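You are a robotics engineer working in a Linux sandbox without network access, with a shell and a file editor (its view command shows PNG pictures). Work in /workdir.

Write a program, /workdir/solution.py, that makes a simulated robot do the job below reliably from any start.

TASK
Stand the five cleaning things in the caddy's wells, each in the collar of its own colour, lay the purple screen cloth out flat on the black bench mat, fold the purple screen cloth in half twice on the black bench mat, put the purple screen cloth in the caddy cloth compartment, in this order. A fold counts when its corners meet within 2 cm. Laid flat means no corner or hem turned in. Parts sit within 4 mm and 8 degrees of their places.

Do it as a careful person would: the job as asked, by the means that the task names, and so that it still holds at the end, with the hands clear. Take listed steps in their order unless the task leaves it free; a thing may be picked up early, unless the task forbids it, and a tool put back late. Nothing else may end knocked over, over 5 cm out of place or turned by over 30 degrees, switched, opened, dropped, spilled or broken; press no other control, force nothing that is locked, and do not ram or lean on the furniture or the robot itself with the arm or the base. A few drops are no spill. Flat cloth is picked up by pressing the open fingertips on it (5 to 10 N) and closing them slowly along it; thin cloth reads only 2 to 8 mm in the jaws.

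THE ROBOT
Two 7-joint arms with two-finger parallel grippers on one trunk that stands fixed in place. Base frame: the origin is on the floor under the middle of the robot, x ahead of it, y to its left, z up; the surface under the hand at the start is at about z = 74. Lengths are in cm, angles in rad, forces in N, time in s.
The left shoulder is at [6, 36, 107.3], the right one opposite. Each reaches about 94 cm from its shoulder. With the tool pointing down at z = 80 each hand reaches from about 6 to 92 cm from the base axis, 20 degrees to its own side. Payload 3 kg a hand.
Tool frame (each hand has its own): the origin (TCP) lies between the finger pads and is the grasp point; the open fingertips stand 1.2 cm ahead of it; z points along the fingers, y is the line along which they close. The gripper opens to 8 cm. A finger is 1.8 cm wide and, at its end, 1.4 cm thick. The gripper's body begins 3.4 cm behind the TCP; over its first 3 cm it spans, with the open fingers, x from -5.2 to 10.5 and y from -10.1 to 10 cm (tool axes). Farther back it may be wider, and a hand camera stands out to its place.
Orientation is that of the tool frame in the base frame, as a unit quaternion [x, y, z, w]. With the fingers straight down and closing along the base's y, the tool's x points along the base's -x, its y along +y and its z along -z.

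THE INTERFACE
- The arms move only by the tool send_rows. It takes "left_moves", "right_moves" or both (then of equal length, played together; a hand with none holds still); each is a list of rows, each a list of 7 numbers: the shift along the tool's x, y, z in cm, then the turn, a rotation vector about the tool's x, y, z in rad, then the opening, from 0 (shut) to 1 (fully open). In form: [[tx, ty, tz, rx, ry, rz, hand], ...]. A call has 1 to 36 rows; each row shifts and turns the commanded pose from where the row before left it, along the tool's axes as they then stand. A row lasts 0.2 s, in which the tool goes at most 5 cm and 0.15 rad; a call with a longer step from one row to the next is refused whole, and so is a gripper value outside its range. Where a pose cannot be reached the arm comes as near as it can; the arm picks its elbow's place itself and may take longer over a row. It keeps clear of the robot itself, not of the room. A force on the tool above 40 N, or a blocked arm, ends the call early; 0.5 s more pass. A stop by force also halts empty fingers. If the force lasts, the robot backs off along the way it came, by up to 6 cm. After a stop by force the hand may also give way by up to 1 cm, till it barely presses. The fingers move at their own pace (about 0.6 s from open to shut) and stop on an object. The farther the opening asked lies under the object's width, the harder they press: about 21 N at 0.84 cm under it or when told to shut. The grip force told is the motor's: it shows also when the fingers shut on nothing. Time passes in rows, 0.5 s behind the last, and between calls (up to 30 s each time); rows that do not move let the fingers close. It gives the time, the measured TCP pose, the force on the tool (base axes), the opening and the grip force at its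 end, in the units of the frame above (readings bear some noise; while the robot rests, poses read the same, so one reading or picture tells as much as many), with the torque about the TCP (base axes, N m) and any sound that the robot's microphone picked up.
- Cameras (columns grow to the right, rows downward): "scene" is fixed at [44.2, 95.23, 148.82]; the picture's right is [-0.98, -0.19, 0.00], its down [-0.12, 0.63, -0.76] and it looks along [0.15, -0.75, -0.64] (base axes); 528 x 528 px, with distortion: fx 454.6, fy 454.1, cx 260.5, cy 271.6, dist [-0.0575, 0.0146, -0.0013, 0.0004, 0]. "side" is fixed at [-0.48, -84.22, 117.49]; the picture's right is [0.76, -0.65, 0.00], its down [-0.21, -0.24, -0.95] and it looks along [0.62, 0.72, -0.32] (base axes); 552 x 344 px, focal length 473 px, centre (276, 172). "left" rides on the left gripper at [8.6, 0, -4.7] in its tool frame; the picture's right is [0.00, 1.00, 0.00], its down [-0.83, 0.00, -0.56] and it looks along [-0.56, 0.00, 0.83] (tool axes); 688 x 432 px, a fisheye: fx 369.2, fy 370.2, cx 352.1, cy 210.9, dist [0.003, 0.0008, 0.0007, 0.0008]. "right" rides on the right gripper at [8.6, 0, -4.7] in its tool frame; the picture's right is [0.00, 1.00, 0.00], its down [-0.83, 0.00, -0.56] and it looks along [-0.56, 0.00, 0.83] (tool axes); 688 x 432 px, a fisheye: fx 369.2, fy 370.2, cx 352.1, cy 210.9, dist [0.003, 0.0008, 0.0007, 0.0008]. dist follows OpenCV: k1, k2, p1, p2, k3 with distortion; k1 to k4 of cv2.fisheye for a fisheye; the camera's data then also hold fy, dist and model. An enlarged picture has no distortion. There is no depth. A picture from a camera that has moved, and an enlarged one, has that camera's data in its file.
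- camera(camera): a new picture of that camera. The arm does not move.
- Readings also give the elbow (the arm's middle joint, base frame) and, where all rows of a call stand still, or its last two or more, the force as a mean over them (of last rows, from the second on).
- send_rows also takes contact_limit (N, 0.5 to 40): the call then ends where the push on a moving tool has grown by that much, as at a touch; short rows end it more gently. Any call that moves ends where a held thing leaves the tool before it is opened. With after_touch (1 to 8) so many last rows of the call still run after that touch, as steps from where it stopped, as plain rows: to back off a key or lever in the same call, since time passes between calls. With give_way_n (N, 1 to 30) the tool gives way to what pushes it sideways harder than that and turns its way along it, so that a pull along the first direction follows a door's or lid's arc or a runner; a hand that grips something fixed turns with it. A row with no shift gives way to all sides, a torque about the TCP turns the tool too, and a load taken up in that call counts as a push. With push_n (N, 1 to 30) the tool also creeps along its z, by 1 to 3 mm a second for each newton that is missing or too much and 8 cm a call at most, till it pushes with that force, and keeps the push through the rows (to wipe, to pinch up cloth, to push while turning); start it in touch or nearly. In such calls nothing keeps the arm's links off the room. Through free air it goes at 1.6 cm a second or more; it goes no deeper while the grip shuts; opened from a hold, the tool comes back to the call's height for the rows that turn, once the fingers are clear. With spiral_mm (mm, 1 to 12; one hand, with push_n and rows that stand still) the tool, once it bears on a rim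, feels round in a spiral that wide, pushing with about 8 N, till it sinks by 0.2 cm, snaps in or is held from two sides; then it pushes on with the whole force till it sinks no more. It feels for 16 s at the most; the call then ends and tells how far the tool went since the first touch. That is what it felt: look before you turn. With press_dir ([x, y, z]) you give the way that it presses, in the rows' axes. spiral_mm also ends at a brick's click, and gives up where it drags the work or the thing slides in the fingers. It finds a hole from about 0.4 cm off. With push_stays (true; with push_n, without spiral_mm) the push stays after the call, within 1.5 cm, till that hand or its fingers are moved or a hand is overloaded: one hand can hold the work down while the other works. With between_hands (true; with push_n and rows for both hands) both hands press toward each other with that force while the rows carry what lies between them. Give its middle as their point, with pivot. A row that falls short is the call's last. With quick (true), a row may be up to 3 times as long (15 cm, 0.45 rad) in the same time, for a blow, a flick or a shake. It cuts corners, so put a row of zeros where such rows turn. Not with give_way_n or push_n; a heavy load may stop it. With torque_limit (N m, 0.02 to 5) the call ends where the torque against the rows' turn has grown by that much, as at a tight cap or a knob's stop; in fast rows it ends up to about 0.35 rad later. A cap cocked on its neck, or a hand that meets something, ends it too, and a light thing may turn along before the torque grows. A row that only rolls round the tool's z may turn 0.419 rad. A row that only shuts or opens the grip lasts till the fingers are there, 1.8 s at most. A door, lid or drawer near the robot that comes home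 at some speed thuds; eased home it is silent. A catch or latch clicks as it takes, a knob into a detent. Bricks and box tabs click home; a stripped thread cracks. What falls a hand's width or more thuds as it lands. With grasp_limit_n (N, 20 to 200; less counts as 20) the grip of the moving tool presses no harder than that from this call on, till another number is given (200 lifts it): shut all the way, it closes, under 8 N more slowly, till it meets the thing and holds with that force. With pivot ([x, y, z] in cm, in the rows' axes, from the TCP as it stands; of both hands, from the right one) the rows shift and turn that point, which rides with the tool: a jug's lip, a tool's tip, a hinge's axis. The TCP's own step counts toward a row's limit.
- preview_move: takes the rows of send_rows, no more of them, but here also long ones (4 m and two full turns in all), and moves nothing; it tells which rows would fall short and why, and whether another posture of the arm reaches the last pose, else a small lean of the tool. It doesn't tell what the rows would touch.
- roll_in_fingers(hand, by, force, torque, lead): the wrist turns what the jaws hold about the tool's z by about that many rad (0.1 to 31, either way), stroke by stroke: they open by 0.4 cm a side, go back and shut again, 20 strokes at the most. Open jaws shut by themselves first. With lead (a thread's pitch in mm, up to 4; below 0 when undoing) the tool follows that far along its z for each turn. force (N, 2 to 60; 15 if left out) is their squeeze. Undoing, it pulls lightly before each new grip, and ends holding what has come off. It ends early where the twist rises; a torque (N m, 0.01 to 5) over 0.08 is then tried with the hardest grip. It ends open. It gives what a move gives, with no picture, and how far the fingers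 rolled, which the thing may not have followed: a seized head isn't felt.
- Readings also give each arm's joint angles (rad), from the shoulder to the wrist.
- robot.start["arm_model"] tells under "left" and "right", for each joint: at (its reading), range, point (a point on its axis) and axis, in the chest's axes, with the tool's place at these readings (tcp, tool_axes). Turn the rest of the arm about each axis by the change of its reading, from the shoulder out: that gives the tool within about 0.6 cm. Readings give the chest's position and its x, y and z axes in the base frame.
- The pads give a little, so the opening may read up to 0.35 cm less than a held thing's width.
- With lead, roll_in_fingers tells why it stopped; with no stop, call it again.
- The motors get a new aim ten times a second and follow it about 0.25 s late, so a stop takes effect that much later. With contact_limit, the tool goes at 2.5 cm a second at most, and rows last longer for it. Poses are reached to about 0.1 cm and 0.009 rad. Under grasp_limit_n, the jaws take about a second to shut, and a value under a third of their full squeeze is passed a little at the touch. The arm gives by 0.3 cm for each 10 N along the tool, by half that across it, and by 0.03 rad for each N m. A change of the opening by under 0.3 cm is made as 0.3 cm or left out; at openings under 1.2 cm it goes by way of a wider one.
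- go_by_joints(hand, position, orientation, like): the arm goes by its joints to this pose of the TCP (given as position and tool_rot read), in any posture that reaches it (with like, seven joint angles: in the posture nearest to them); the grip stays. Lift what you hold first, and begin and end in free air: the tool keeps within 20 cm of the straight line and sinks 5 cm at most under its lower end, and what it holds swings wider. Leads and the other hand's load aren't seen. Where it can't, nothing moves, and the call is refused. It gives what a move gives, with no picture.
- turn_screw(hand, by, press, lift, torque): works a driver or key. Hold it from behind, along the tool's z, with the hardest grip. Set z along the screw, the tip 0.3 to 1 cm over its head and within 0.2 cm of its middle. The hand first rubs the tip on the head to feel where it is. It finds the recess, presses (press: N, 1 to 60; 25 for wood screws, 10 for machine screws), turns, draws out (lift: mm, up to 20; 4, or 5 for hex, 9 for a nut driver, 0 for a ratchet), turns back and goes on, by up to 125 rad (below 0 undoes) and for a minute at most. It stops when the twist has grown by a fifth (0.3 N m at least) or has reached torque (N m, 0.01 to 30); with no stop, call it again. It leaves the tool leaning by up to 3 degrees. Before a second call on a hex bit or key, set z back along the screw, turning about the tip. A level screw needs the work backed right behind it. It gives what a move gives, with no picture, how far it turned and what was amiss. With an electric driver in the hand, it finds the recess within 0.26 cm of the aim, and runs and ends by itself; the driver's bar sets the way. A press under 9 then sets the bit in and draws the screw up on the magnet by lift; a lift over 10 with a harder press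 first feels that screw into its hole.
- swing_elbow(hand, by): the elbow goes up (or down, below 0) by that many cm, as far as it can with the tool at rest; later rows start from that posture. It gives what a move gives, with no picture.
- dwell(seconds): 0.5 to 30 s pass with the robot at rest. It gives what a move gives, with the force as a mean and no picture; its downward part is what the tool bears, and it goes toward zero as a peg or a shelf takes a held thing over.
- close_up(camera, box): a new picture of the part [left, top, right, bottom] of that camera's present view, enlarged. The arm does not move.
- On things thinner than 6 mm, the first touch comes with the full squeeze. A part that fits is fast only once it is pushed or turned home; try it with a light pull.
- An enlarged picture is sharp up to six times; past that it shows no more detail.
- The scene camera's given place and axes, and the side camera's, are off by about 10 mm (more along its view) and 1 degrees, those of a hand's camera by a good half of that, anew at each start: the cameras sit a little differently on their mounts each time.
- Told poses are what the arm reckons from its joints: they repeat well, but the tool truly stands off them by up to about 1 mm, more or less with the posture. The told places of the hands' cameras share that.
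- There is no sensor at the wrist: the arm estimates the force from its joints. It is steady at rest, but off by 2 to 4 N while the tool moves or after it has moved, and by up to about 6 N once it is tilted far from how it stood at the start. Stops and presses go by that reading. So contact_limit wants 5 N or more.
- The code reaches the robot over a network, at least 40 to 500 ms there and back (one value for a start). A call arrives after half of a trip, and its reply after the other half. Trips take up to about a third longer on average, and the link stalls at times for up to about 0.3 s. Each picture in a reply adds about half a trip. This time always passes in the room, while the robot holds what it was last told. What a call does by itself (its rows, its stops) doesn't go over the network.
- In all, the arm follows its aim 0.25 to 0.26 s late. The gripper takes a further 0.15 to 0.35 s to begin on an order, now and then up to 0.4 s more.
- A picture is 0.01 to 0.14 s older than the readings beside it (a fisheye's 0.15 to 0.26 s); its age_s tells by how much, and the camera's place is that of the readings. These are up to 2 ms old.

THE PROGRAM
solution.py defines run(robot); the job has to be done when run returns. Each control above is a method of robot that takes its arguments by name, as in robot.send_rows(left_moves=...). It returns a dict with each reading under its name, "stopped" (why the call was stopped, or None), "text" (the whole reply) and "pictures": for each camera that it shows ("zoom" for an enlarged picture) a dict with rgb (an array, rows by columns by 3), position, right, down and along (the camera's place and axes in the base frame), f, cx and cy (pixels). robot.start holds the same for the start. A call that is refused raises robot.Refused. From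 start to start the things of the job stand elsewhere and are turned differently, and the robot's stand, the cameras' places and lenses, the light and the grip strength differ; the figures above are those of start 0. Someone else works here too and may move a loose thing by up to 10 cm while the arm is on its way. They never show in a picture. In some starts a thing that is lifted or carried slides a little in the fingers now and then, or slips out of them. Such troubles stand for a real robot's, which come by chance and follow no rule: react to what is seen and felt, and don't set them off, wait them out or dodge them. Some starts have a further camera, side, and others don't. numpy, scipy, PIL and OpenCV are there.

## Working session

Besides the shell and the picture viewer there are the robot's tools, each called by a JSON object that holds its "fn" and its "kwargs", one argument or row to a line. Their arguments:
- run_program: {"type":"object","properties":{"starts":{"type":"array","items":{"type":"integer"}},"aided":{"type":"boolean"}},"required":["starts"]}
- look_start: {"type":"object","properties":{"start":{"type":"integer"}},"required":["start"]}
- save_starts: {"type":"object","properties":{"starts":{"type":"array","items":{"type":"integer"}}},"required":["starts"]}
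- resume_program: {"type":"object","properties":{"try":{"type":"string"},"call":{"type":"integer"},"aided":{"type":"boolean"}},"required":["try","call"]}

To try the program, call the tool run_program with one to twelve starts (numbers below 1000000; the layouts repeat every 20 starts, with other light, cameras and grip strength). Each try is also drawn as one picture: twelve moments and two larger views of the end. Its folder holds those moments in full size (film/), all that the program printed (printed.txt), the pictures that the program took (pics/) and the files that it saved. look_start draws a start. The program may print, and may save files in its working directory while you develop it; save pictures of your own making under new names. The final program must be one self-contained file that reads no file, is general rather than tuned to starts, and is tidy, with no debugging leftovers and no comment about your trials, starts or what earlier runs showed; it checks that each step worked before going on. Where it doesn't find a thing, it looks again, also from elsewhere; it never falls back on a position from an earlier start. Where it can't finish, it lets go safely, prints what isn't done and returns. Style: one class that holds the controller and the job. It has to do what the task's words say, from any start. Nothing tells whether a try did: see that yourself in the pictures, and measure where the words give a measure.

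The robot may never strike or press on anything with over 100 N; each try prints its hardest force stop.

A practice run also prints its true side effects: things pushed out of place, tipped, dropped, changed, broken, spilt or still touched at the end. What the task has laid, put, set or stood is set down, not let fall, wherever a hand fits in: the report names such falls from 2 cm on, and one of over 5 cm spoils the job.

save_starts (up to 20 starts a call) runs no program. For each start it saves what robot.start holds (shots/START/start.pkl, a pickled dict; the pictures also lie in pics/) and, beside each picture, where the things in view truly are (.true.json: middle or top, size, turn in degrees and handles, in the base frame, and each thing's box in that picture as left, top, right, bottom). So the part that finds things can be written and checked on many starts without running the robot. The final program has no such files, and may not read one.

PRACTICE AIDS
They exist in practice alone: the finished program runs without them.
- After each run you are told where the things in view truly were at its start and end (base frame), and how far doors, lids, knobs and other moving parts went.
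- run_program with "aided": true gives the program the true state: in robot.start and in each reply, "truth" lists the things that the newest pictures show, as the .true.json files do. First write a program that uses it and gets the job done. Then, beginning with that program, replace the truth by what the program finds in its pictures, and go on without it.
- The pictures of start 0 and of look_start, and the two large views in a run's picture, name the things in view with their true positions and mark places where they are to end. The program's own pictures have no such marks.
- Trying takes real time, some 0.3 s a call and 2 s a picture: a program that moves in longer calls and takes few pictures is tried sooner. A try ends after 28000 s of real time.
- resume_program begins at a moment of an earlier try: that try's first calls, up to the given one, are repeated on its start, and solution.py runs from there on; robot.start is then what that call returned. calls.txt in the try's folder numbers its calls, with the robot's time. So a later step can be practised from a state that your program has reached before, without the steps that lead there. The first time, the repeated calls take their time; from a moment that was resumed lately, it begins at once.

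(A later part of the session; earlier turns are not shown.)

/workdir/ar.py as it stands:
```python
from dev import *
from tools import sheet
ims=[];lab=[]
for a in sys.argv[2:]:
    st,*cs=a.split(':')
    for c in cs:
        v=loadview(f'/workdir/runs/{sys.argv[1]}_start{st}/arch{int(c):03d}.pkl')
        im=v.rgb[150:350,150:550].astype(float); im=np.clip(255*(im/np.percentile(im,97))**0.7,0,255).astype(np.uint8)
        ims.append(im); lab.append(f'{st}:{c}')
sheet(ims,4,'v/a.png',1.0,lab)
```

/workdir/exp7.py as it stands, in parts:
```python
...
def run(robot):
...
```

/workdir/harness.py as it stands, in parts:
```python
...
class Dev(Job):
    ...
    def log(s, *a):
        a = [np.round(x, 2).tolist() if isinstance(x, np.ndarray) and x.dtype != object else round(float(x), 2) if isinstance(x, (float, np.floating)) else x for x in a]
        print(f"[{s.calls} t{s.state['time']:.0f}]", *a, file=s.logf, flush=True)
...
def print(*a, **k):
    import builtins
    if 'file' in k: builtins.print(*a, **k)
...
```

View /workdir/v/a.png

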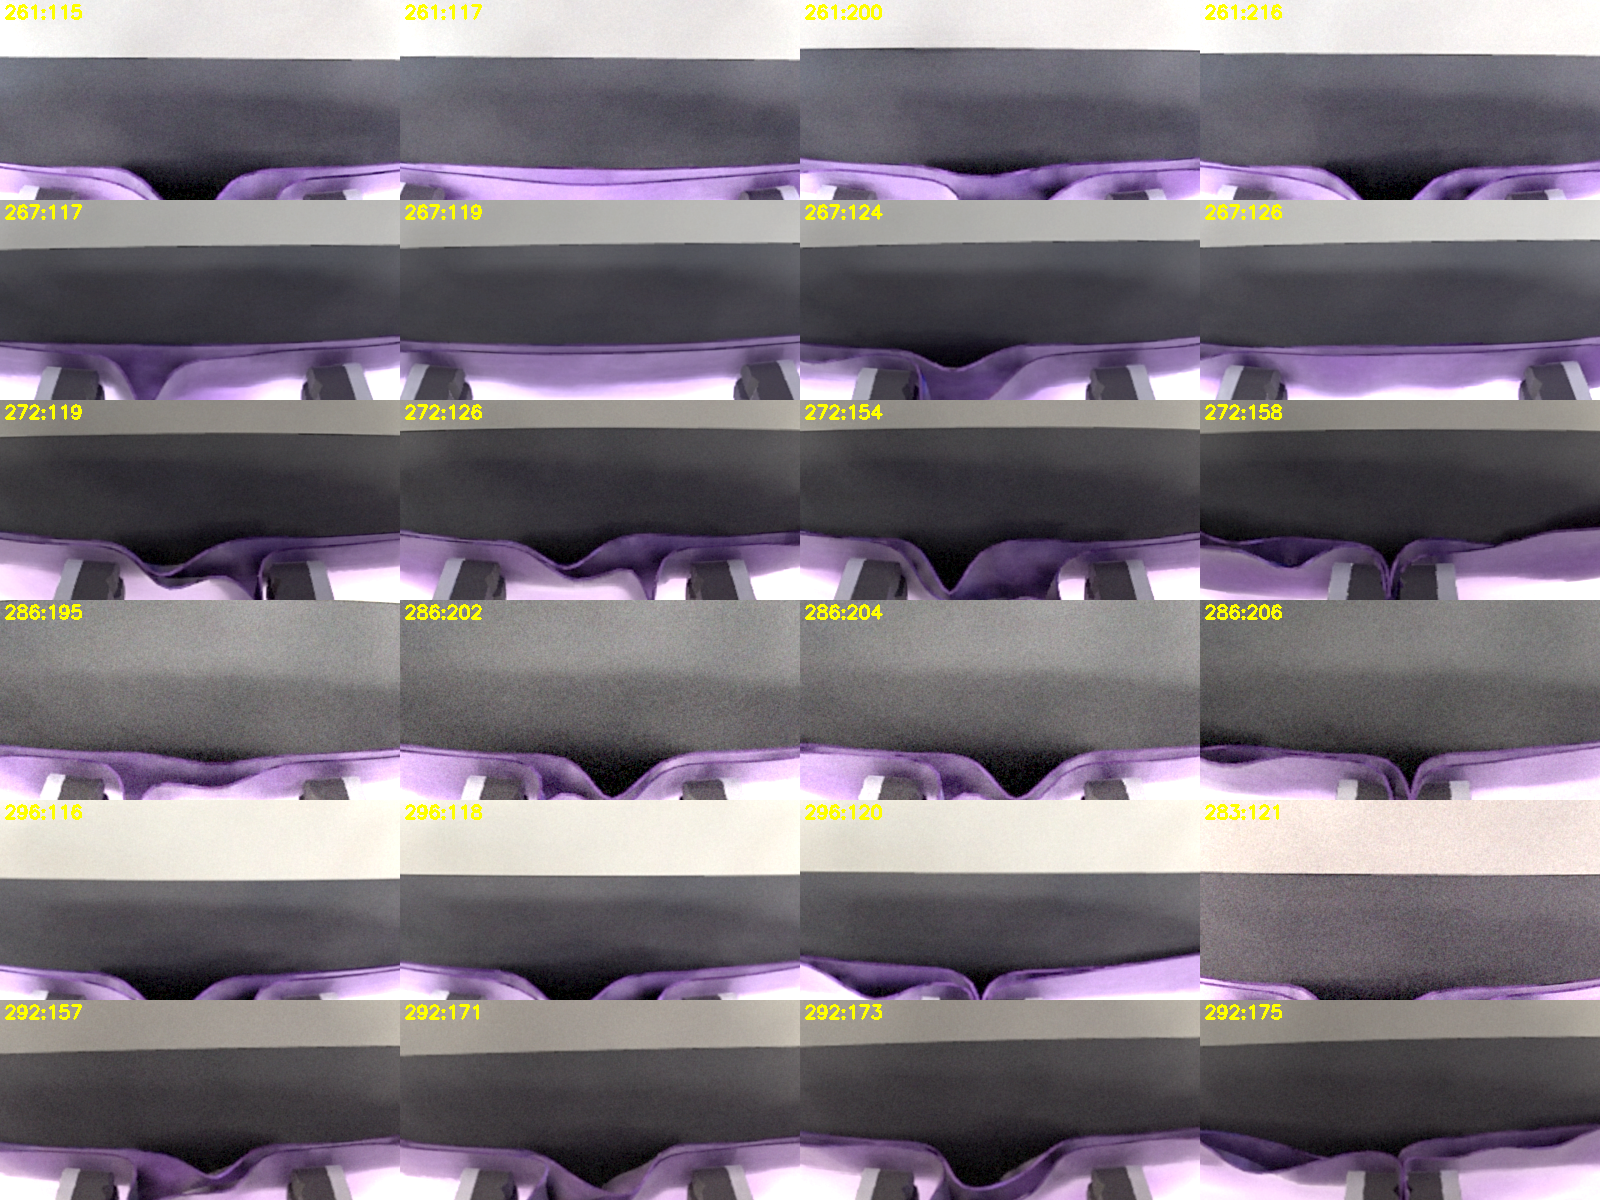

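```bash
cd /workdir; sed -i 's/im=v.rgb\[150:350,150:550\]/im=v.rgb[432:252:-1,550:150:-1]/; s/\*\*0.7/**0.85/; s/percentile(im,97)/percentile(im,99)/' ar.py; python3 - <<'E'
import glob,re,os,subprocess
args=[]
for st in (261,267,272,276,279,283,287):
    L=open(f'/workdir/runs/060_start{st}/log.txt').read().split('\n')
    cs=[(l[1:].split()[0],'_'.join(l.split()[4:6])) for l in L if 'ARCH gathered' in l][:4]
    print(st,cs); args.append(':'.join([str(st)]+[c for c,_ in (cs+cs)[:4]]))
subprocess.run(['python3','ar.py','060',*args])
E
```

```text
261 [('115', '8_12'), ('131', '8_12'), ('200', '8_12'), ('216', '8_12')]
267 [('117', '8_5'), ('124', '7_12'), ('139', '8_5'), ('146', '7_12')]
272 [('119', '7_12'), ('126', '8_12'), ('133', '7_5'), ('140', '8_5')]
276 [('128', '7_12'), ('143', '7_12')]
279 [('115', '8_5'), ('122', '7_12'), ('138', '8_5'), ('145', '7_12')]
283 [('121', '7_12'), ('138', '7_12'), ('219', '7_12')]
287 [('125', '7_12'), ('132', '8_12'), ('147', '7_12'), ('227', '7_12')]
```

View /workdir/v/a.png

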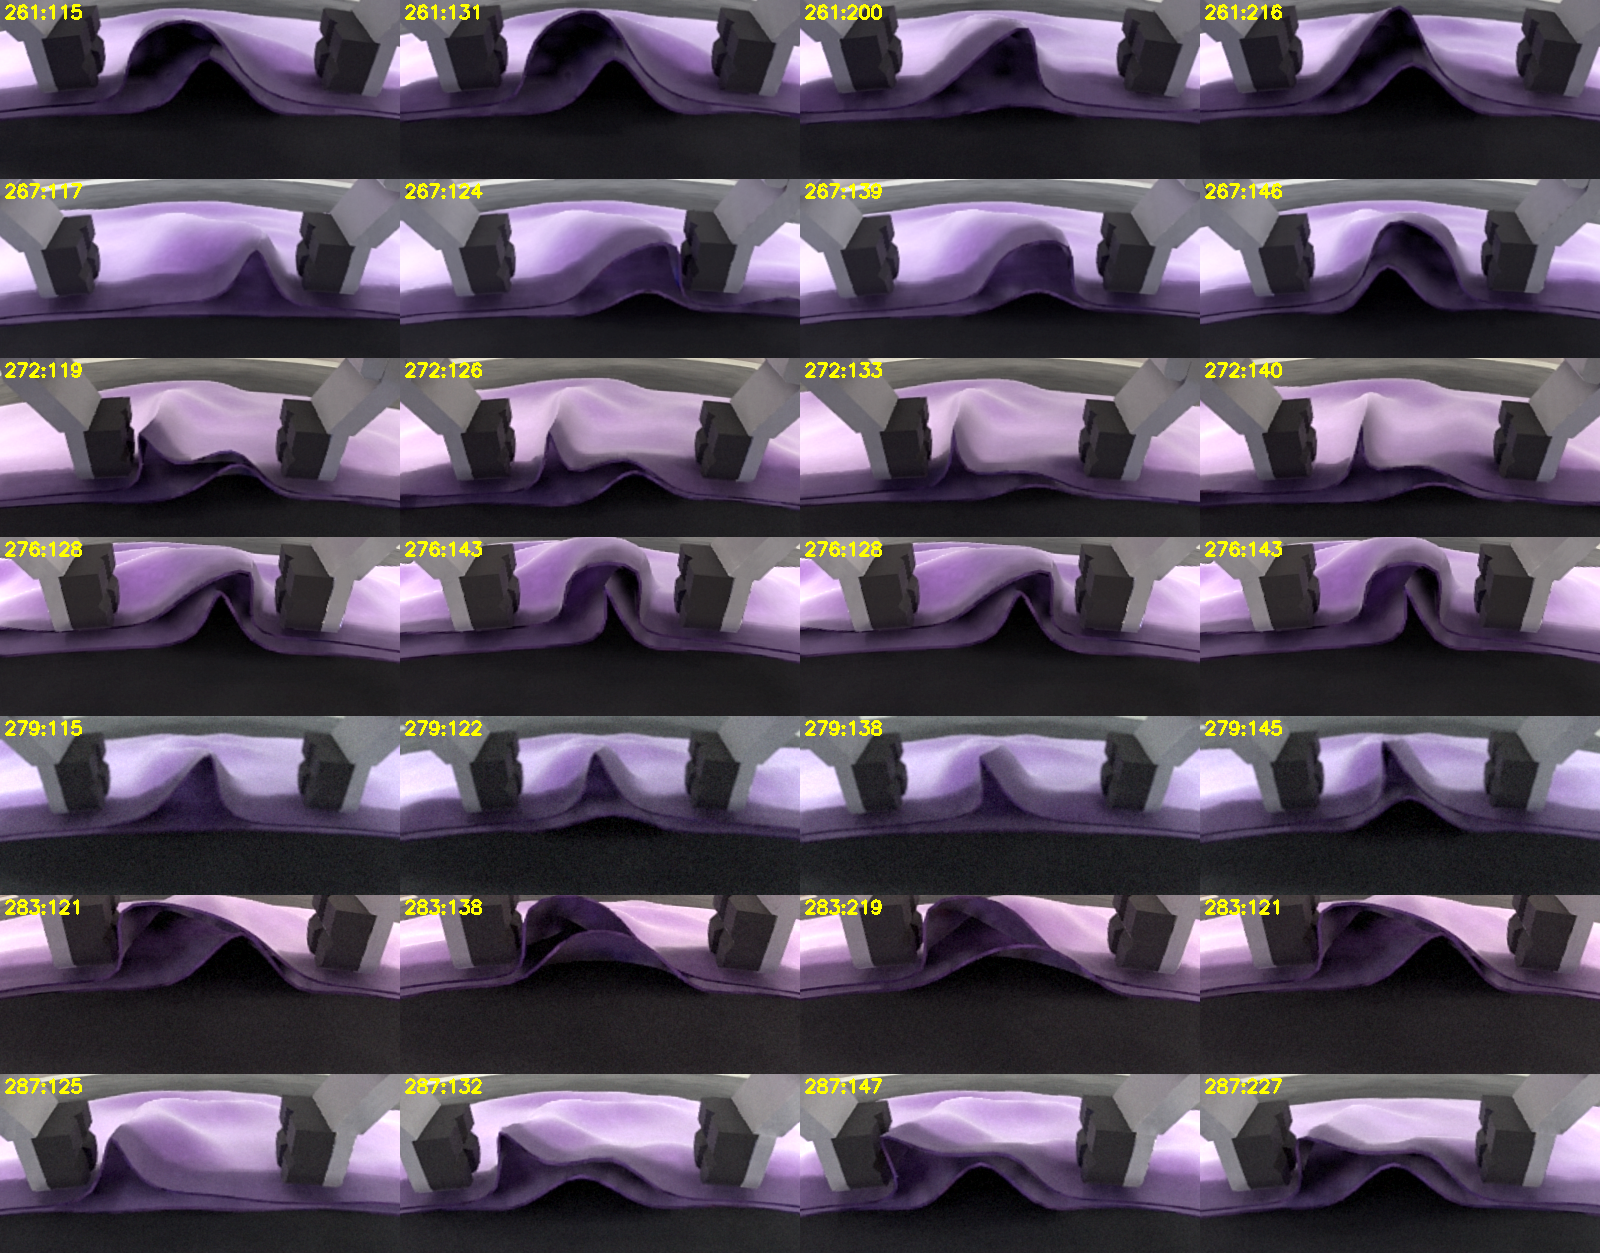

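```bash
cd /workdir; python3 ar.py 060 261:115:117:131:133 276:128:130:143:145 283:121:123:138:140 287:132:134:147:149 296:116:118:120:120 286:195:202:204:206 292:164:171:173:175 272:147:154:156:158; grep -E "LAY4" runs/060_start276/log.txt | head -8;  grep -E "LAY4" runs/060_start261/log.txt | head -8; grep -E "LAY4" runs/060_start296/log.txt | head -8
```

```text
[121 t297]   LAY4 strip (0.1 1.0 0.2) (2.1 32.3 0.0) (0.1 31.1 0.5) max 32.4
[128 t314]   LAY4 gathered 7 12 (-0.2 1.6 0.2) (1.6 30.5 0.0) (-0.2 29.0 0.5) max 30.5
[130 t322]   LAY4 opened (0.0 1.3 0.2) (2.0 31.4 0.0) (0.1 30.0 0.5) max 31.5
[136 t336]   LAY4 strip (0.0 1.2 0.2) (2.0 31.4 0.0) (0.1 30.0 0.5) max 31.5
[143 t352]   LAY4 gathered 7 12 (-0.1 1.4 0.2) (1.7 29.7 0.0) (0.0 28.2 0.5) max 29.7
[145 t356]   LAY4 opened (0.1 1.2 0.2) (2.2 30.9 0.0) (0.4 29.5 0.5) max 31.0
[108 t269]   LAY4 strip (0.2 0.2 0.1) (0.1 31.5 0.0) (0.3 31.6 0.2) max 31.6
[115 t285]   LAY4 gathered 8 12 (0.1 0.3 0.1) (0.4 29.8 0.0) (0.3 29.6 0.2) max 29.8
[117 t287]   LAY4 opened (0.2 0.3 0.1) (0.2 30.2 0.0) (0.4 30.3 0.2) max 30.3
[124 t302]   LAY4 strip (0.2 0.1 0.1) (0.1 30.2 0.0) (0.3 30.3 0.2) max 30.3
[131 t318]   LAY4 gathered 8 12 (0.0 0.7 0.1) (0.2 29.5 0.0) (0.1 29.2 0.2) max 29.5
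[133 t320]   LAY4 opened (0.1 0.5 0.1) (0.4 29.7 0.0) (0.6 29.9 0.2) max 29.9
[193 t470]   LAY4 strip (0.2 0.4 0.1) (0.2 31.5 0.0) (0.2 31.8 0.2) max 31.8
[200 t486]   LAY4 gathered 8 12 (0.1 0.9 0.1) (0.7 30.8 0.0) (0.0 30.0 0.2) max 30.8
[109 t265]   LAY4 strip (0.0 0.3 0.1) (0.0 31.3 0.0) (-0.1 31.6 0.1) max 31.6
[116 t281]   LAY4 gathered 8 12 (-0.3 1.1 0.0) (-0.2 29.7 0.0) (-0.5 29.7 0.1) max 29.7
[118 t282]   LAY4 lifted (-0.4 1.1 0.0) (-0.2 29.7 0.0) (-0.5 29.7 0.1) max 29.7
[120 t286]   LAY4 shut (-0.8 2.3 0.0) (0.4 27.5 0.2) (-0.9 25.9 0.0) max 27.5
[128 t318]   LAY4 held (1.8 -0.7 -0.2) (-0.1 0.1 0.3) (1.4 -1.4 0.0) max 2.1
[136 t334]   LAY4 box (1.8 -0.7 -0.2) (-0.1 0.2 0.3) (1.4 -1.4 0.0) max 2.2
[141 t344]   LAY4 box (1.8 -0.7 -0.2) (-0.1 0.2 0.3) (1.4 -1.4 0.0) max 2.2
[152 t366]   LAY4 box (1.9 -0.6 -0.2) (-0.1 0.2 0.4) (1.4 -1.3 0.0) max 2.2
```

View /workdir/v/a.png

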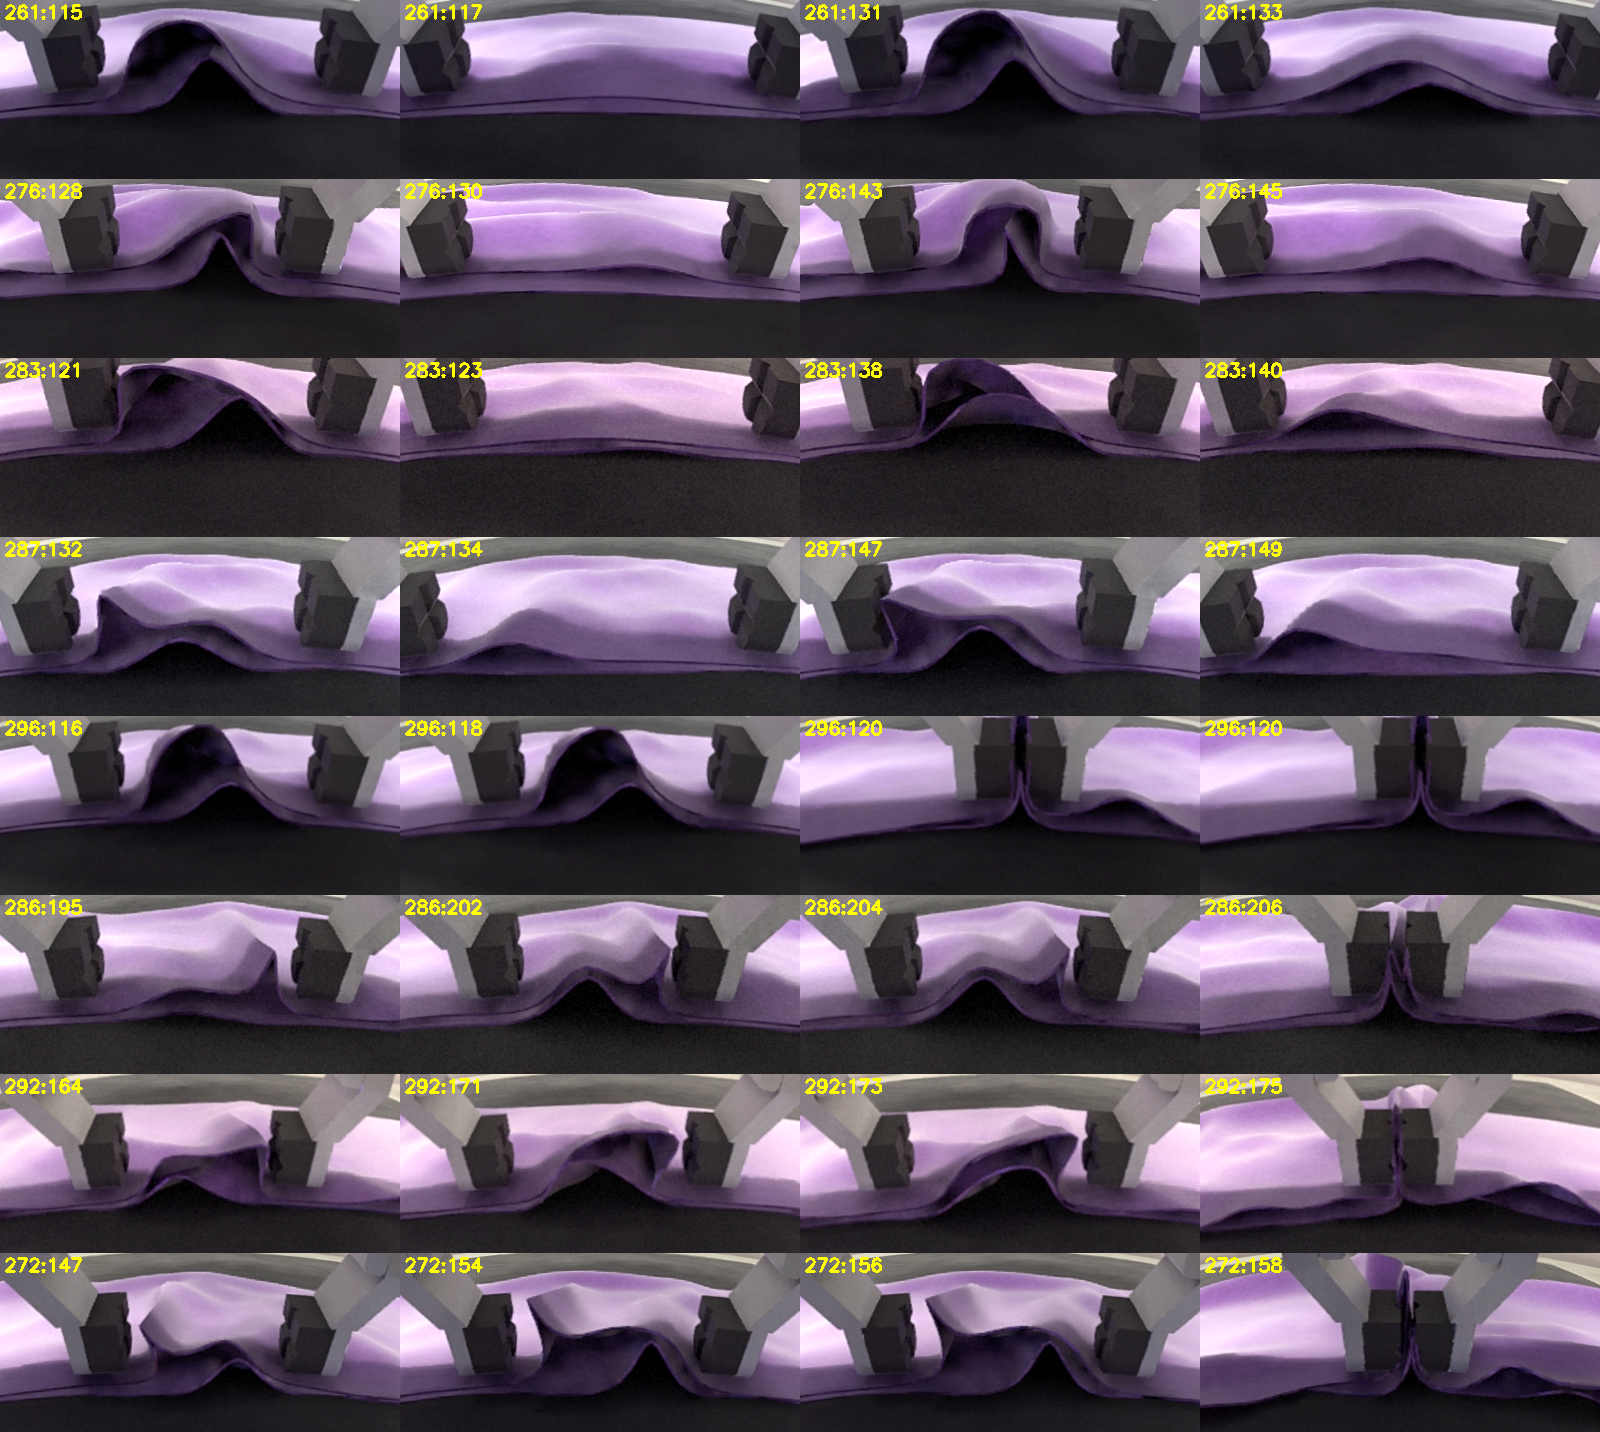

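```bash
cd /workdir && ls && wc -l src/*.py && cat src/00_head.py src/10_geom.py src/20_motion.py
```

```text
__pycache__
_job.py
after.py
ar.py
base.py
dev.py
e1.py
ed.py
exp1.py
exp2.py
exp3.py
exp4.py
exp5.py
exp6.py
exp7.py
exp_prepA.py
exp_spread.py
f2.py
ha.py
hang.py
harness.py
harness_ctx4.py
hm.py
imperf.py
kite.py
kr.py
kt.py
kv.py
lg.sh
one.py
pf.py
pf2.py
pf3.py
pics
pk.py
rk.py
runs
seq.py
shots
solution.py
src
src_ctx10
src_ctx11
src_ctx4
src_ctx5
src_ctx6
src_ctx7
src_ctx8
src_ctx9
start0
sv.py
sw.py
t1.py
tools.py
tv.py
tv2.py
v
   86 src/00_head.py
   51 src/10_geom.py
  153 src/20_motion.py
  173 src/30_camera.py
  190 src/40_things.py
  350 src/50_stock.py
  143 src/60_clothsee.py
  272 src/70_cloth.py
  151 src/80_fold.py
   35 src/90_run.py
 1604 total
"""Stock the screen-care caddy: five things into their wells, then spread, fold and stow the cloth."""
import re
from types import SimpleNamespace

import cv2
import numpy as np
from scipy import ndimage
from scipy.optimize import least_squares
from scipy.spatial.distance import cdist
from scipy.spatial.transform import Rotation

HANDS = ("left", "right")
SIDE = {"left": 1.0, "right": -1.0}
UP = np.array([0.0, 0.0, 1.0])
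BENCH = 74.0                      # height of the bench top
TIP = 1.2                         # fingertips ahead of the TCP
MAT = np.array([45.5, 58.0])      # depth and width of the bench mat
FRONT = 25.5                      # from the mat's middle to the bench's front edge
WALL = 31.5                       # from the mat's middle to the wall behind the bench
EDGES = ((0, -1), (0, 1), (1, -1), (1, 1))

COLLAR_TOP = 77.1
WELL_FLOOR = 74.5
WELL_ROW = 9.85                   # from the caddy's middle to its row of wells
CADDY = np.array([25.6, 20.0])
COMPARTMENT = -2.6                # from the caddy's middle to that of its cloth compartment

# The five things, in the order in which the hand still fits in between them. hue and spread are
# in degrees; shape lists (height, radius) from the foot up and is coloured up to `painted`, above
# which it is light (cap 1) or dark (cap -1); grip is the height at which the left hand, which has to
# fit in between the wells, and the right hand hold the thing, and width its width there; well is the
# place of its well along the row and collar the collar's radius.
THINGS = {
    "green polish jar": SimpleNamespace(
        hue=142, spread=45, pale=0.2, shape=[(0, 1.88), (4.3, 1.88), (5.8, 1.9)],
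        heel=0.2, label=(1.6, 3.9), painted=4.4, cap=1, grip=(5.0, 4.0), width=3.8, well=-0.17, collar=2.06),
    "yellow swab tube": SimpleNamespace(
        hue=43, spread=11, pale=0.42, shape=[(0, 1.13), (6.9, 1.13), (8.0, 1.15)],
        heel=0.17, label=(3.5, 5.7), painted=6.8, cap=1, grip=(7.4, 6.0), width=2.3, well=-4.23, collar=1.36),
    "red screen brush": SimpleNamespace(
        hue=1, spread=10, pale=0.42, shape=[(0, 0.92), (5.3, 0.92), (5.6, 0.82), (6.6, 0.82), (8.0, 1.05), (9.0, 0.5)],
        heel=0.17, label=(0, 0), painted=5.68, cap=1, grip=(7.7, 7.7), width=2.1, well=3.61, collar=1.16),
    "orange dust blower": SimpleNamespace(
        hue=19, spread=8, pale=0.45,
        shape=[(0, 1.32), (3.5, 1.32), (4.6, 1.69), (6.2, 1.69), (7.7, 0.6), (7.75, 0.48), (10.4, 0.22)],
        heel=0.17, label=(0, 0), painted=7.7, cap=-1, grip=(9.2, 9.2), width=0.9, well=-7.76, collar=1.6),
    "blue screen spray": SimpleNamespace(
        hue=221, spread=11, pale=0.45,
        shape=[(0, 1.58), (7.5, 1.58), (8.5, 0.97), (9.7, 0.95), (9.75, 0.63), (11.0, 0.63)],
        heel=0.17, label=(3.2, 5.5), painted=8.47, cap=1, grip=(9.8, 9.8), width=1.9, well=7.39, collar=1.8),
}
CLOTH = 31.4                      # side of the square cloth
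CELL = 0.2                        # of the maps of the cloth
CLOTH_STEPS = ("lay the cloth out flat", "fold it in half", "fold it in half again", "put it in its compartment")
PURPLE = SimpleNamespace(hue=279, spread=28, pale=0.2)

# Points inside a gripper's body, its camera and its wrist, in the tool's axes.
HAND_BODY = np.array([[x, y, z] for x in (-2, 2) for y in np.linspace(-8.5, 8.5, 6) for z in (-5, -9)]
                     + [[8.6, 0, -5], [6, 0, -9], [-5, 0, -12], [2, 0, -14], [-2, 0, -19], [2, 0, -19]], float)

Unfinished = RuntimeError           # raised where a step cannot be completed


class Job:
    """The arm controller, the vision and the steps of the job."""

    def __init__(self, robot):
        self.robot = robot
        self.state = dict(robot.start)
        self.shoulder = {h: np.add(self.state["chest position"], self.state["arm_model"][h]["point"][0]) for h in HANDS}
        self.opening = {h: min(1.0, self.state[h + "_grip_width"] / 8) for h in HANDS}
        self.drift = {h: 0.0 for h in HANDS}
        self.mount = {h: np.zeros(6) for h in HANDS}
        self.balance = {h: np.ones(3) for h in HANDS}
        self.mat = None
        self.caddy = None
        self.seen = {}
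        self.last_place = {}
        self.misses = 0
        self.held = None
        self.stocked = []
        self.stage = 0
        self.ways = []
        self.cloth_place = None
        self.heap = np.zeros((0, 3))

    # ------------------------------------------------------------------ geometry

    @staticmethod
    def check(condition, trouble):
        if not condition:
            raise Unfinished(trouble)

    @staticmethod
    def unit(v):
        v = np.asarray(v, float)
        return v / np.maximum(np.linalg.norm(v, axis=-1, keepdims=True), 1e-9)

    @staticmethod
    def heading(degrees):
        return np.array([np.cos(np.radians(degrees)), np.sin(np.radians(degrees))])

    @staticmethod
    def bearing(v):
        return float(np.degrees(np.arctan2(v[1], v[0])))

    @staticmethod
    def wrap(degrees, period=360.0):
        return (degrees + period / 2) % period - period / 2

    @staticmethod
    def tool(yaw=0.0, pitch=0.0, roll=0.0):
        """Tool axes for a stance. At zero the fingers point down and close along y, with the camera
        on the robot's side; pitch leans the fingers away from the camera, roll leans them along y."""
        turn = Rotation.from_euler("ZYX", [yaw, -pitch, roll], degrees=True).as_matrix()
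        return turn @ np.diag([-1.0, 1.0, -1.0])

    @classmethod
    def placed(cls, frame, x, y):
        """Base coordinates of a point given in a level frame (x, y, turn in degrees)."""
        along = cls.heading(frame[2])
        return np.asarray(frame[:2]) + np.multiply.outer(x, along) + np.multiply.outer(y, [-along[1], along[0]])

    def on_mat(self, x, y):
        return self.placed(self.mat, x, y)

    @classmethod
    def within(cls, frame, points, half):
        """Which points lie in a rectangle that reaches half (x, y) to either side of a frame's origin."""
        local = cls.placed([0, 0, -frame[2]], *(np.asarray(points)[..., :2] - frame[:2]).T)
        return np.all(np.abs(local) < half, axis=-1)

    @staticmethod
    def at_height(points, height):
        points = np.asarray(points, float)[..., :2]
        return np.concatenate([points, np.full_like(points[..., :1], height)], -1)

    # ------------------------------------------------------------------ arms

    def call(self, name, **arguments):
        try:
            reply = getattr(self.robot, name)(**arguments)
        except self.robot.Refused as refusal:
            raise Unfinished(f"the robot refused a call ({refusal})") from refusal
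        self.state.update(reply)
        return reply

    def position(self, hand):
        return np.array(self.state[hand + "_position"], float)

    def orientation(self, hand):
        return Rotation.from_quat(self.state[hand + "_tool_rot"]).as_matrix()

    def width(self, hand):
        return float(self.state[hand + "_grip_width"])

    def force(self, hand):
        return np.array(self.state[hand + "_wrist_force"], float)

    def azimuth(self, hand, position):
        return self.bearing(np.asarray(position)[:2] - self.shoulder[hand][:2])

    def stance(self, hand):
        """The tool's (yaw, pitch, roll), with the yaw counted as far as the wrist is wound."""
        axes = self.orientation(hand) @ np.diag([-1.0, 1.0, -1.0])
        yaw, pitch, roll = Rotation.from_matrix(axes).as_euler("ZYX", degrees=True)
        wound = self.azimuth(hand, self.position(hand)) + SIDE[hand] * np.degrees(self.state[hand + "_joint angles"][6])
        return np.array([wound + self.wrap(yaw - wound), -pitch, roll])

    def easy_yaw(self, hand, position, yaw, period=360.0):
        """The yaw, counted in whole periods, that is nearest to the middle of the wrist's range."""
        middle = self.azimuth(hand, position) - SIDE[hand] * 45
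        return middle + self.wrap(yaw - middle, period)

    def reaches(self, hand, position, stance, margin=0.0):
        """Whether the arm is long enough for this pose and its wrist turns that far."""
        along = self.tool(*stance)[:, 2]
        flange = np.asarray(position) - 20.7 * along - self.shoulder[hand]
        ahead = flange @ along
        stretch = np.hypot(ahead, np.linalg.norm(flange - ahead * along) - 8.8)
        wound = SIDE[hand] * (stance[0] - self.azimuth(hand, position))
        return 23.3 < stretch < 70.6 - margin and -195 < wound < 105

    def track(self, step, turn, paths):
        """Each hand's (position, stance, opening) row by row along waypoints of that form, from where it is.
        None, or an item left out, keeps the former value."""
        tracks = {h: [(self.position(h), self.stance(h), self.opening[h])] for h in HANDS}
        for k in range(max(len(path) for path in paths.values())):
            now, goal, count = {h: tracks[h][-1] for h in HANDS}, {}, 1
            for h in HANDS:
                path = paths.get(h, [(None,)])
                position, stance, opening = (*path[min(k, len(path) - 1)], None, None)[:3]
                goal[h] = (now[h][0] if position is None else np.array(position, float),
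                           now[h][1] if stance is None else np.array([*stance, 0.0, 0.0][:3]),
                           now[h][2] if opening is None else float(np.clip(opening, 0, 1)))
                swing = np.abs(goal[h][1] - now[h][1])
                needed = max(np.linalg.norm(goal[h][0] - now[h][0]) / step, np.hypot(swing[1], swing[0] + swing[2]) / turn)
                count = max(count, int(np.ceil(needed - 1e-6)))
            for h in HANDS:
                positions, stances = (np.linspace(now[h][i], goal[h][i], count + 1)[1:] for i in (0, 1))
                tracks[h] += [(position, stance, goal[h][2]) for position, stance in zip(positions, stances)]
        return tracks

    def move(self, step=3.8, turn=7.0, rest=0, options=None, **paths):
        """Lead one or both hands through waypoints; returns why the arm stopped early, or None."""
        tracks = {h: [(position, self.tool(*stance), opening) for position, stance, opening in track + track[-1:] * rest]
                  for h, track in self.track(step, turn, paths).items()}
        gaps = [cdist(*(position + HAND_BODY @ axes.T for position, axes, _ in poses)).min() for poses in zip(*tracks.values())]
        self.check(min(gaps) > min(6.0, gaps[0] - 0.3), "the hands would have met")
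        done, misses = 0, 0
        while done < len(gaps) - 1:
            rows = {h: self.rows(h, tracks[h][done + 1:done + 37]) for h in paths}
            if misses > 4 or any(np.linalg.norm(r[0][:3]) > 4.95 or np.linalg.norm(r[0][3:6]) > 0.149 for r in rows.values()):
                return "out of reach"
            if self.send(rows, **(options or {})):
                return self.state["stopped"]
            short = re.search(r"out of reach.*?row (\d+)", self.state["text"])
            done, misses = done + (int(short[1]) if short else 36), misses + bool(short)
        for hand in [] if options else paths:
            self.raise_elbow(hand)
        return None

    def rows(self, hand, poses):
        """The rows that take a hand from where it is through poses (position, axes, opening)."""
        starts = [(self.position(hand), self.orientation(hand)), *poses]
        return [[*((position - start[0]) @ start[1]).tolist(), *Rotation.from_matrix(start[1].T @ axes).as_rotvec().tolist(), opening]
                for start, (position, axes, opening) in zip(starts, poses)]

    def send(self, rows, **options):
        """Play rows for one or both hands; returns why they were stopped, or None."""
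        self.opening.update({h: r[-1][6] for h, r in rows.items()})
        return self.call("send_rows", **{h + "_moves": r for h, r in rows.items()}, **options)["stopped"]

    def go(self, hand, position, stance=None, opening=None, **how):
        return self.move(**{hand: [(position, stance, opening)]}, **how)

    def arrived(self, hand, position, stance, within):
        off = Rotation.from_matrix(self.orientation(hand).T @ self.tool(*stance)).magnitude()
        return np.linalg.norm(self.position(hand) - position) < within and off < 0.005 + within / 10

    def settle(self, hand, position, stance):
        """Close the last millimetres to a pose; returns whether the arm got there."""
        for _ in range(3):
            if not self.arrived(hand, position, stance, 0.07):
                self.go(hand, position, stance, step=1.0)
        return self.arrived(hand, position, stance, 0.2)

    def travel(self, hand, position, stance, opening=None, level=92.0):
        """Go to a pose by a way that stays above everything on the bench."""
        here = self.position(hand)
        level = max(min(here[2], position[2]), min(level, max(here[2], position[2])), 89.0)
        path = [(self.at_height(here, level),)] if here[2] < level - 0.5 else []
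        path += [(self.at_height(position, max(level, position[2])), stance, opening)]
        path += [(position,)] if position[2] < level - 1e-6 else []
        return self.move(rest=1, **{hand: path})

    def repose(self, name, **arguments):
        """Ask for a change of posture, which the robot may refuse; returns whether it was made."""
        try:
            return not self.call(name, **arguments)["stopped"]
        except Unfinished:
            return False

    def raise_elbow(self, hand):
        """Swing the elbow back up where it has drifted aside."""
        drift = abs(self.state[hand + "_joint angles"][2])
        if drift > max(0.5, self.drift[hand] + 0.25) and self.position(hand)[2] > 77.0:
            self.repose("swing_elbow", hand=hand, by=10.0)
            self.drift[hand] = abs(self.state[hand + "_joint angles"][2])
        self.drift[hand] = min(self.drift[hand], drift)

    def twist(self, hand):
        """How far the upper arm or the forearm is rolled out of the arm's plain posture."""
        angles = np.abs(self.state[hand + "_joint angles"])
        return max(angles[2], 0.7 * angles[4])

    def park(self, hand, opening=1.0):
        """Take a hand up and aside, and give its arm the plain posture."""
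        place = np.array([max(self.mat[0] - 22, 42), SIDE[hand] * 40, 104.0])
        if np.linalg.norm(self.position(hand) - place) > 2:
            self.travel(hand, place, (0, 0), opening)
        if self.twist(hand) > 0.35:
            self.repose("go_by_joints", hand=hand, position=place.tolist(), orientation=[0.0, 1.0, 0.0, 0.0],
                        like=[0.0, -0.35, 0.0, 2.5, 0.0, 1.0, 0.0])

    def use(self, hand):
        """Get an empty hand ready for work, with the other one out of its way."""
        self.park(HANDS[hand == "left"])
        if self.twist(hand) > 1.1:
            self.park(hand)
```

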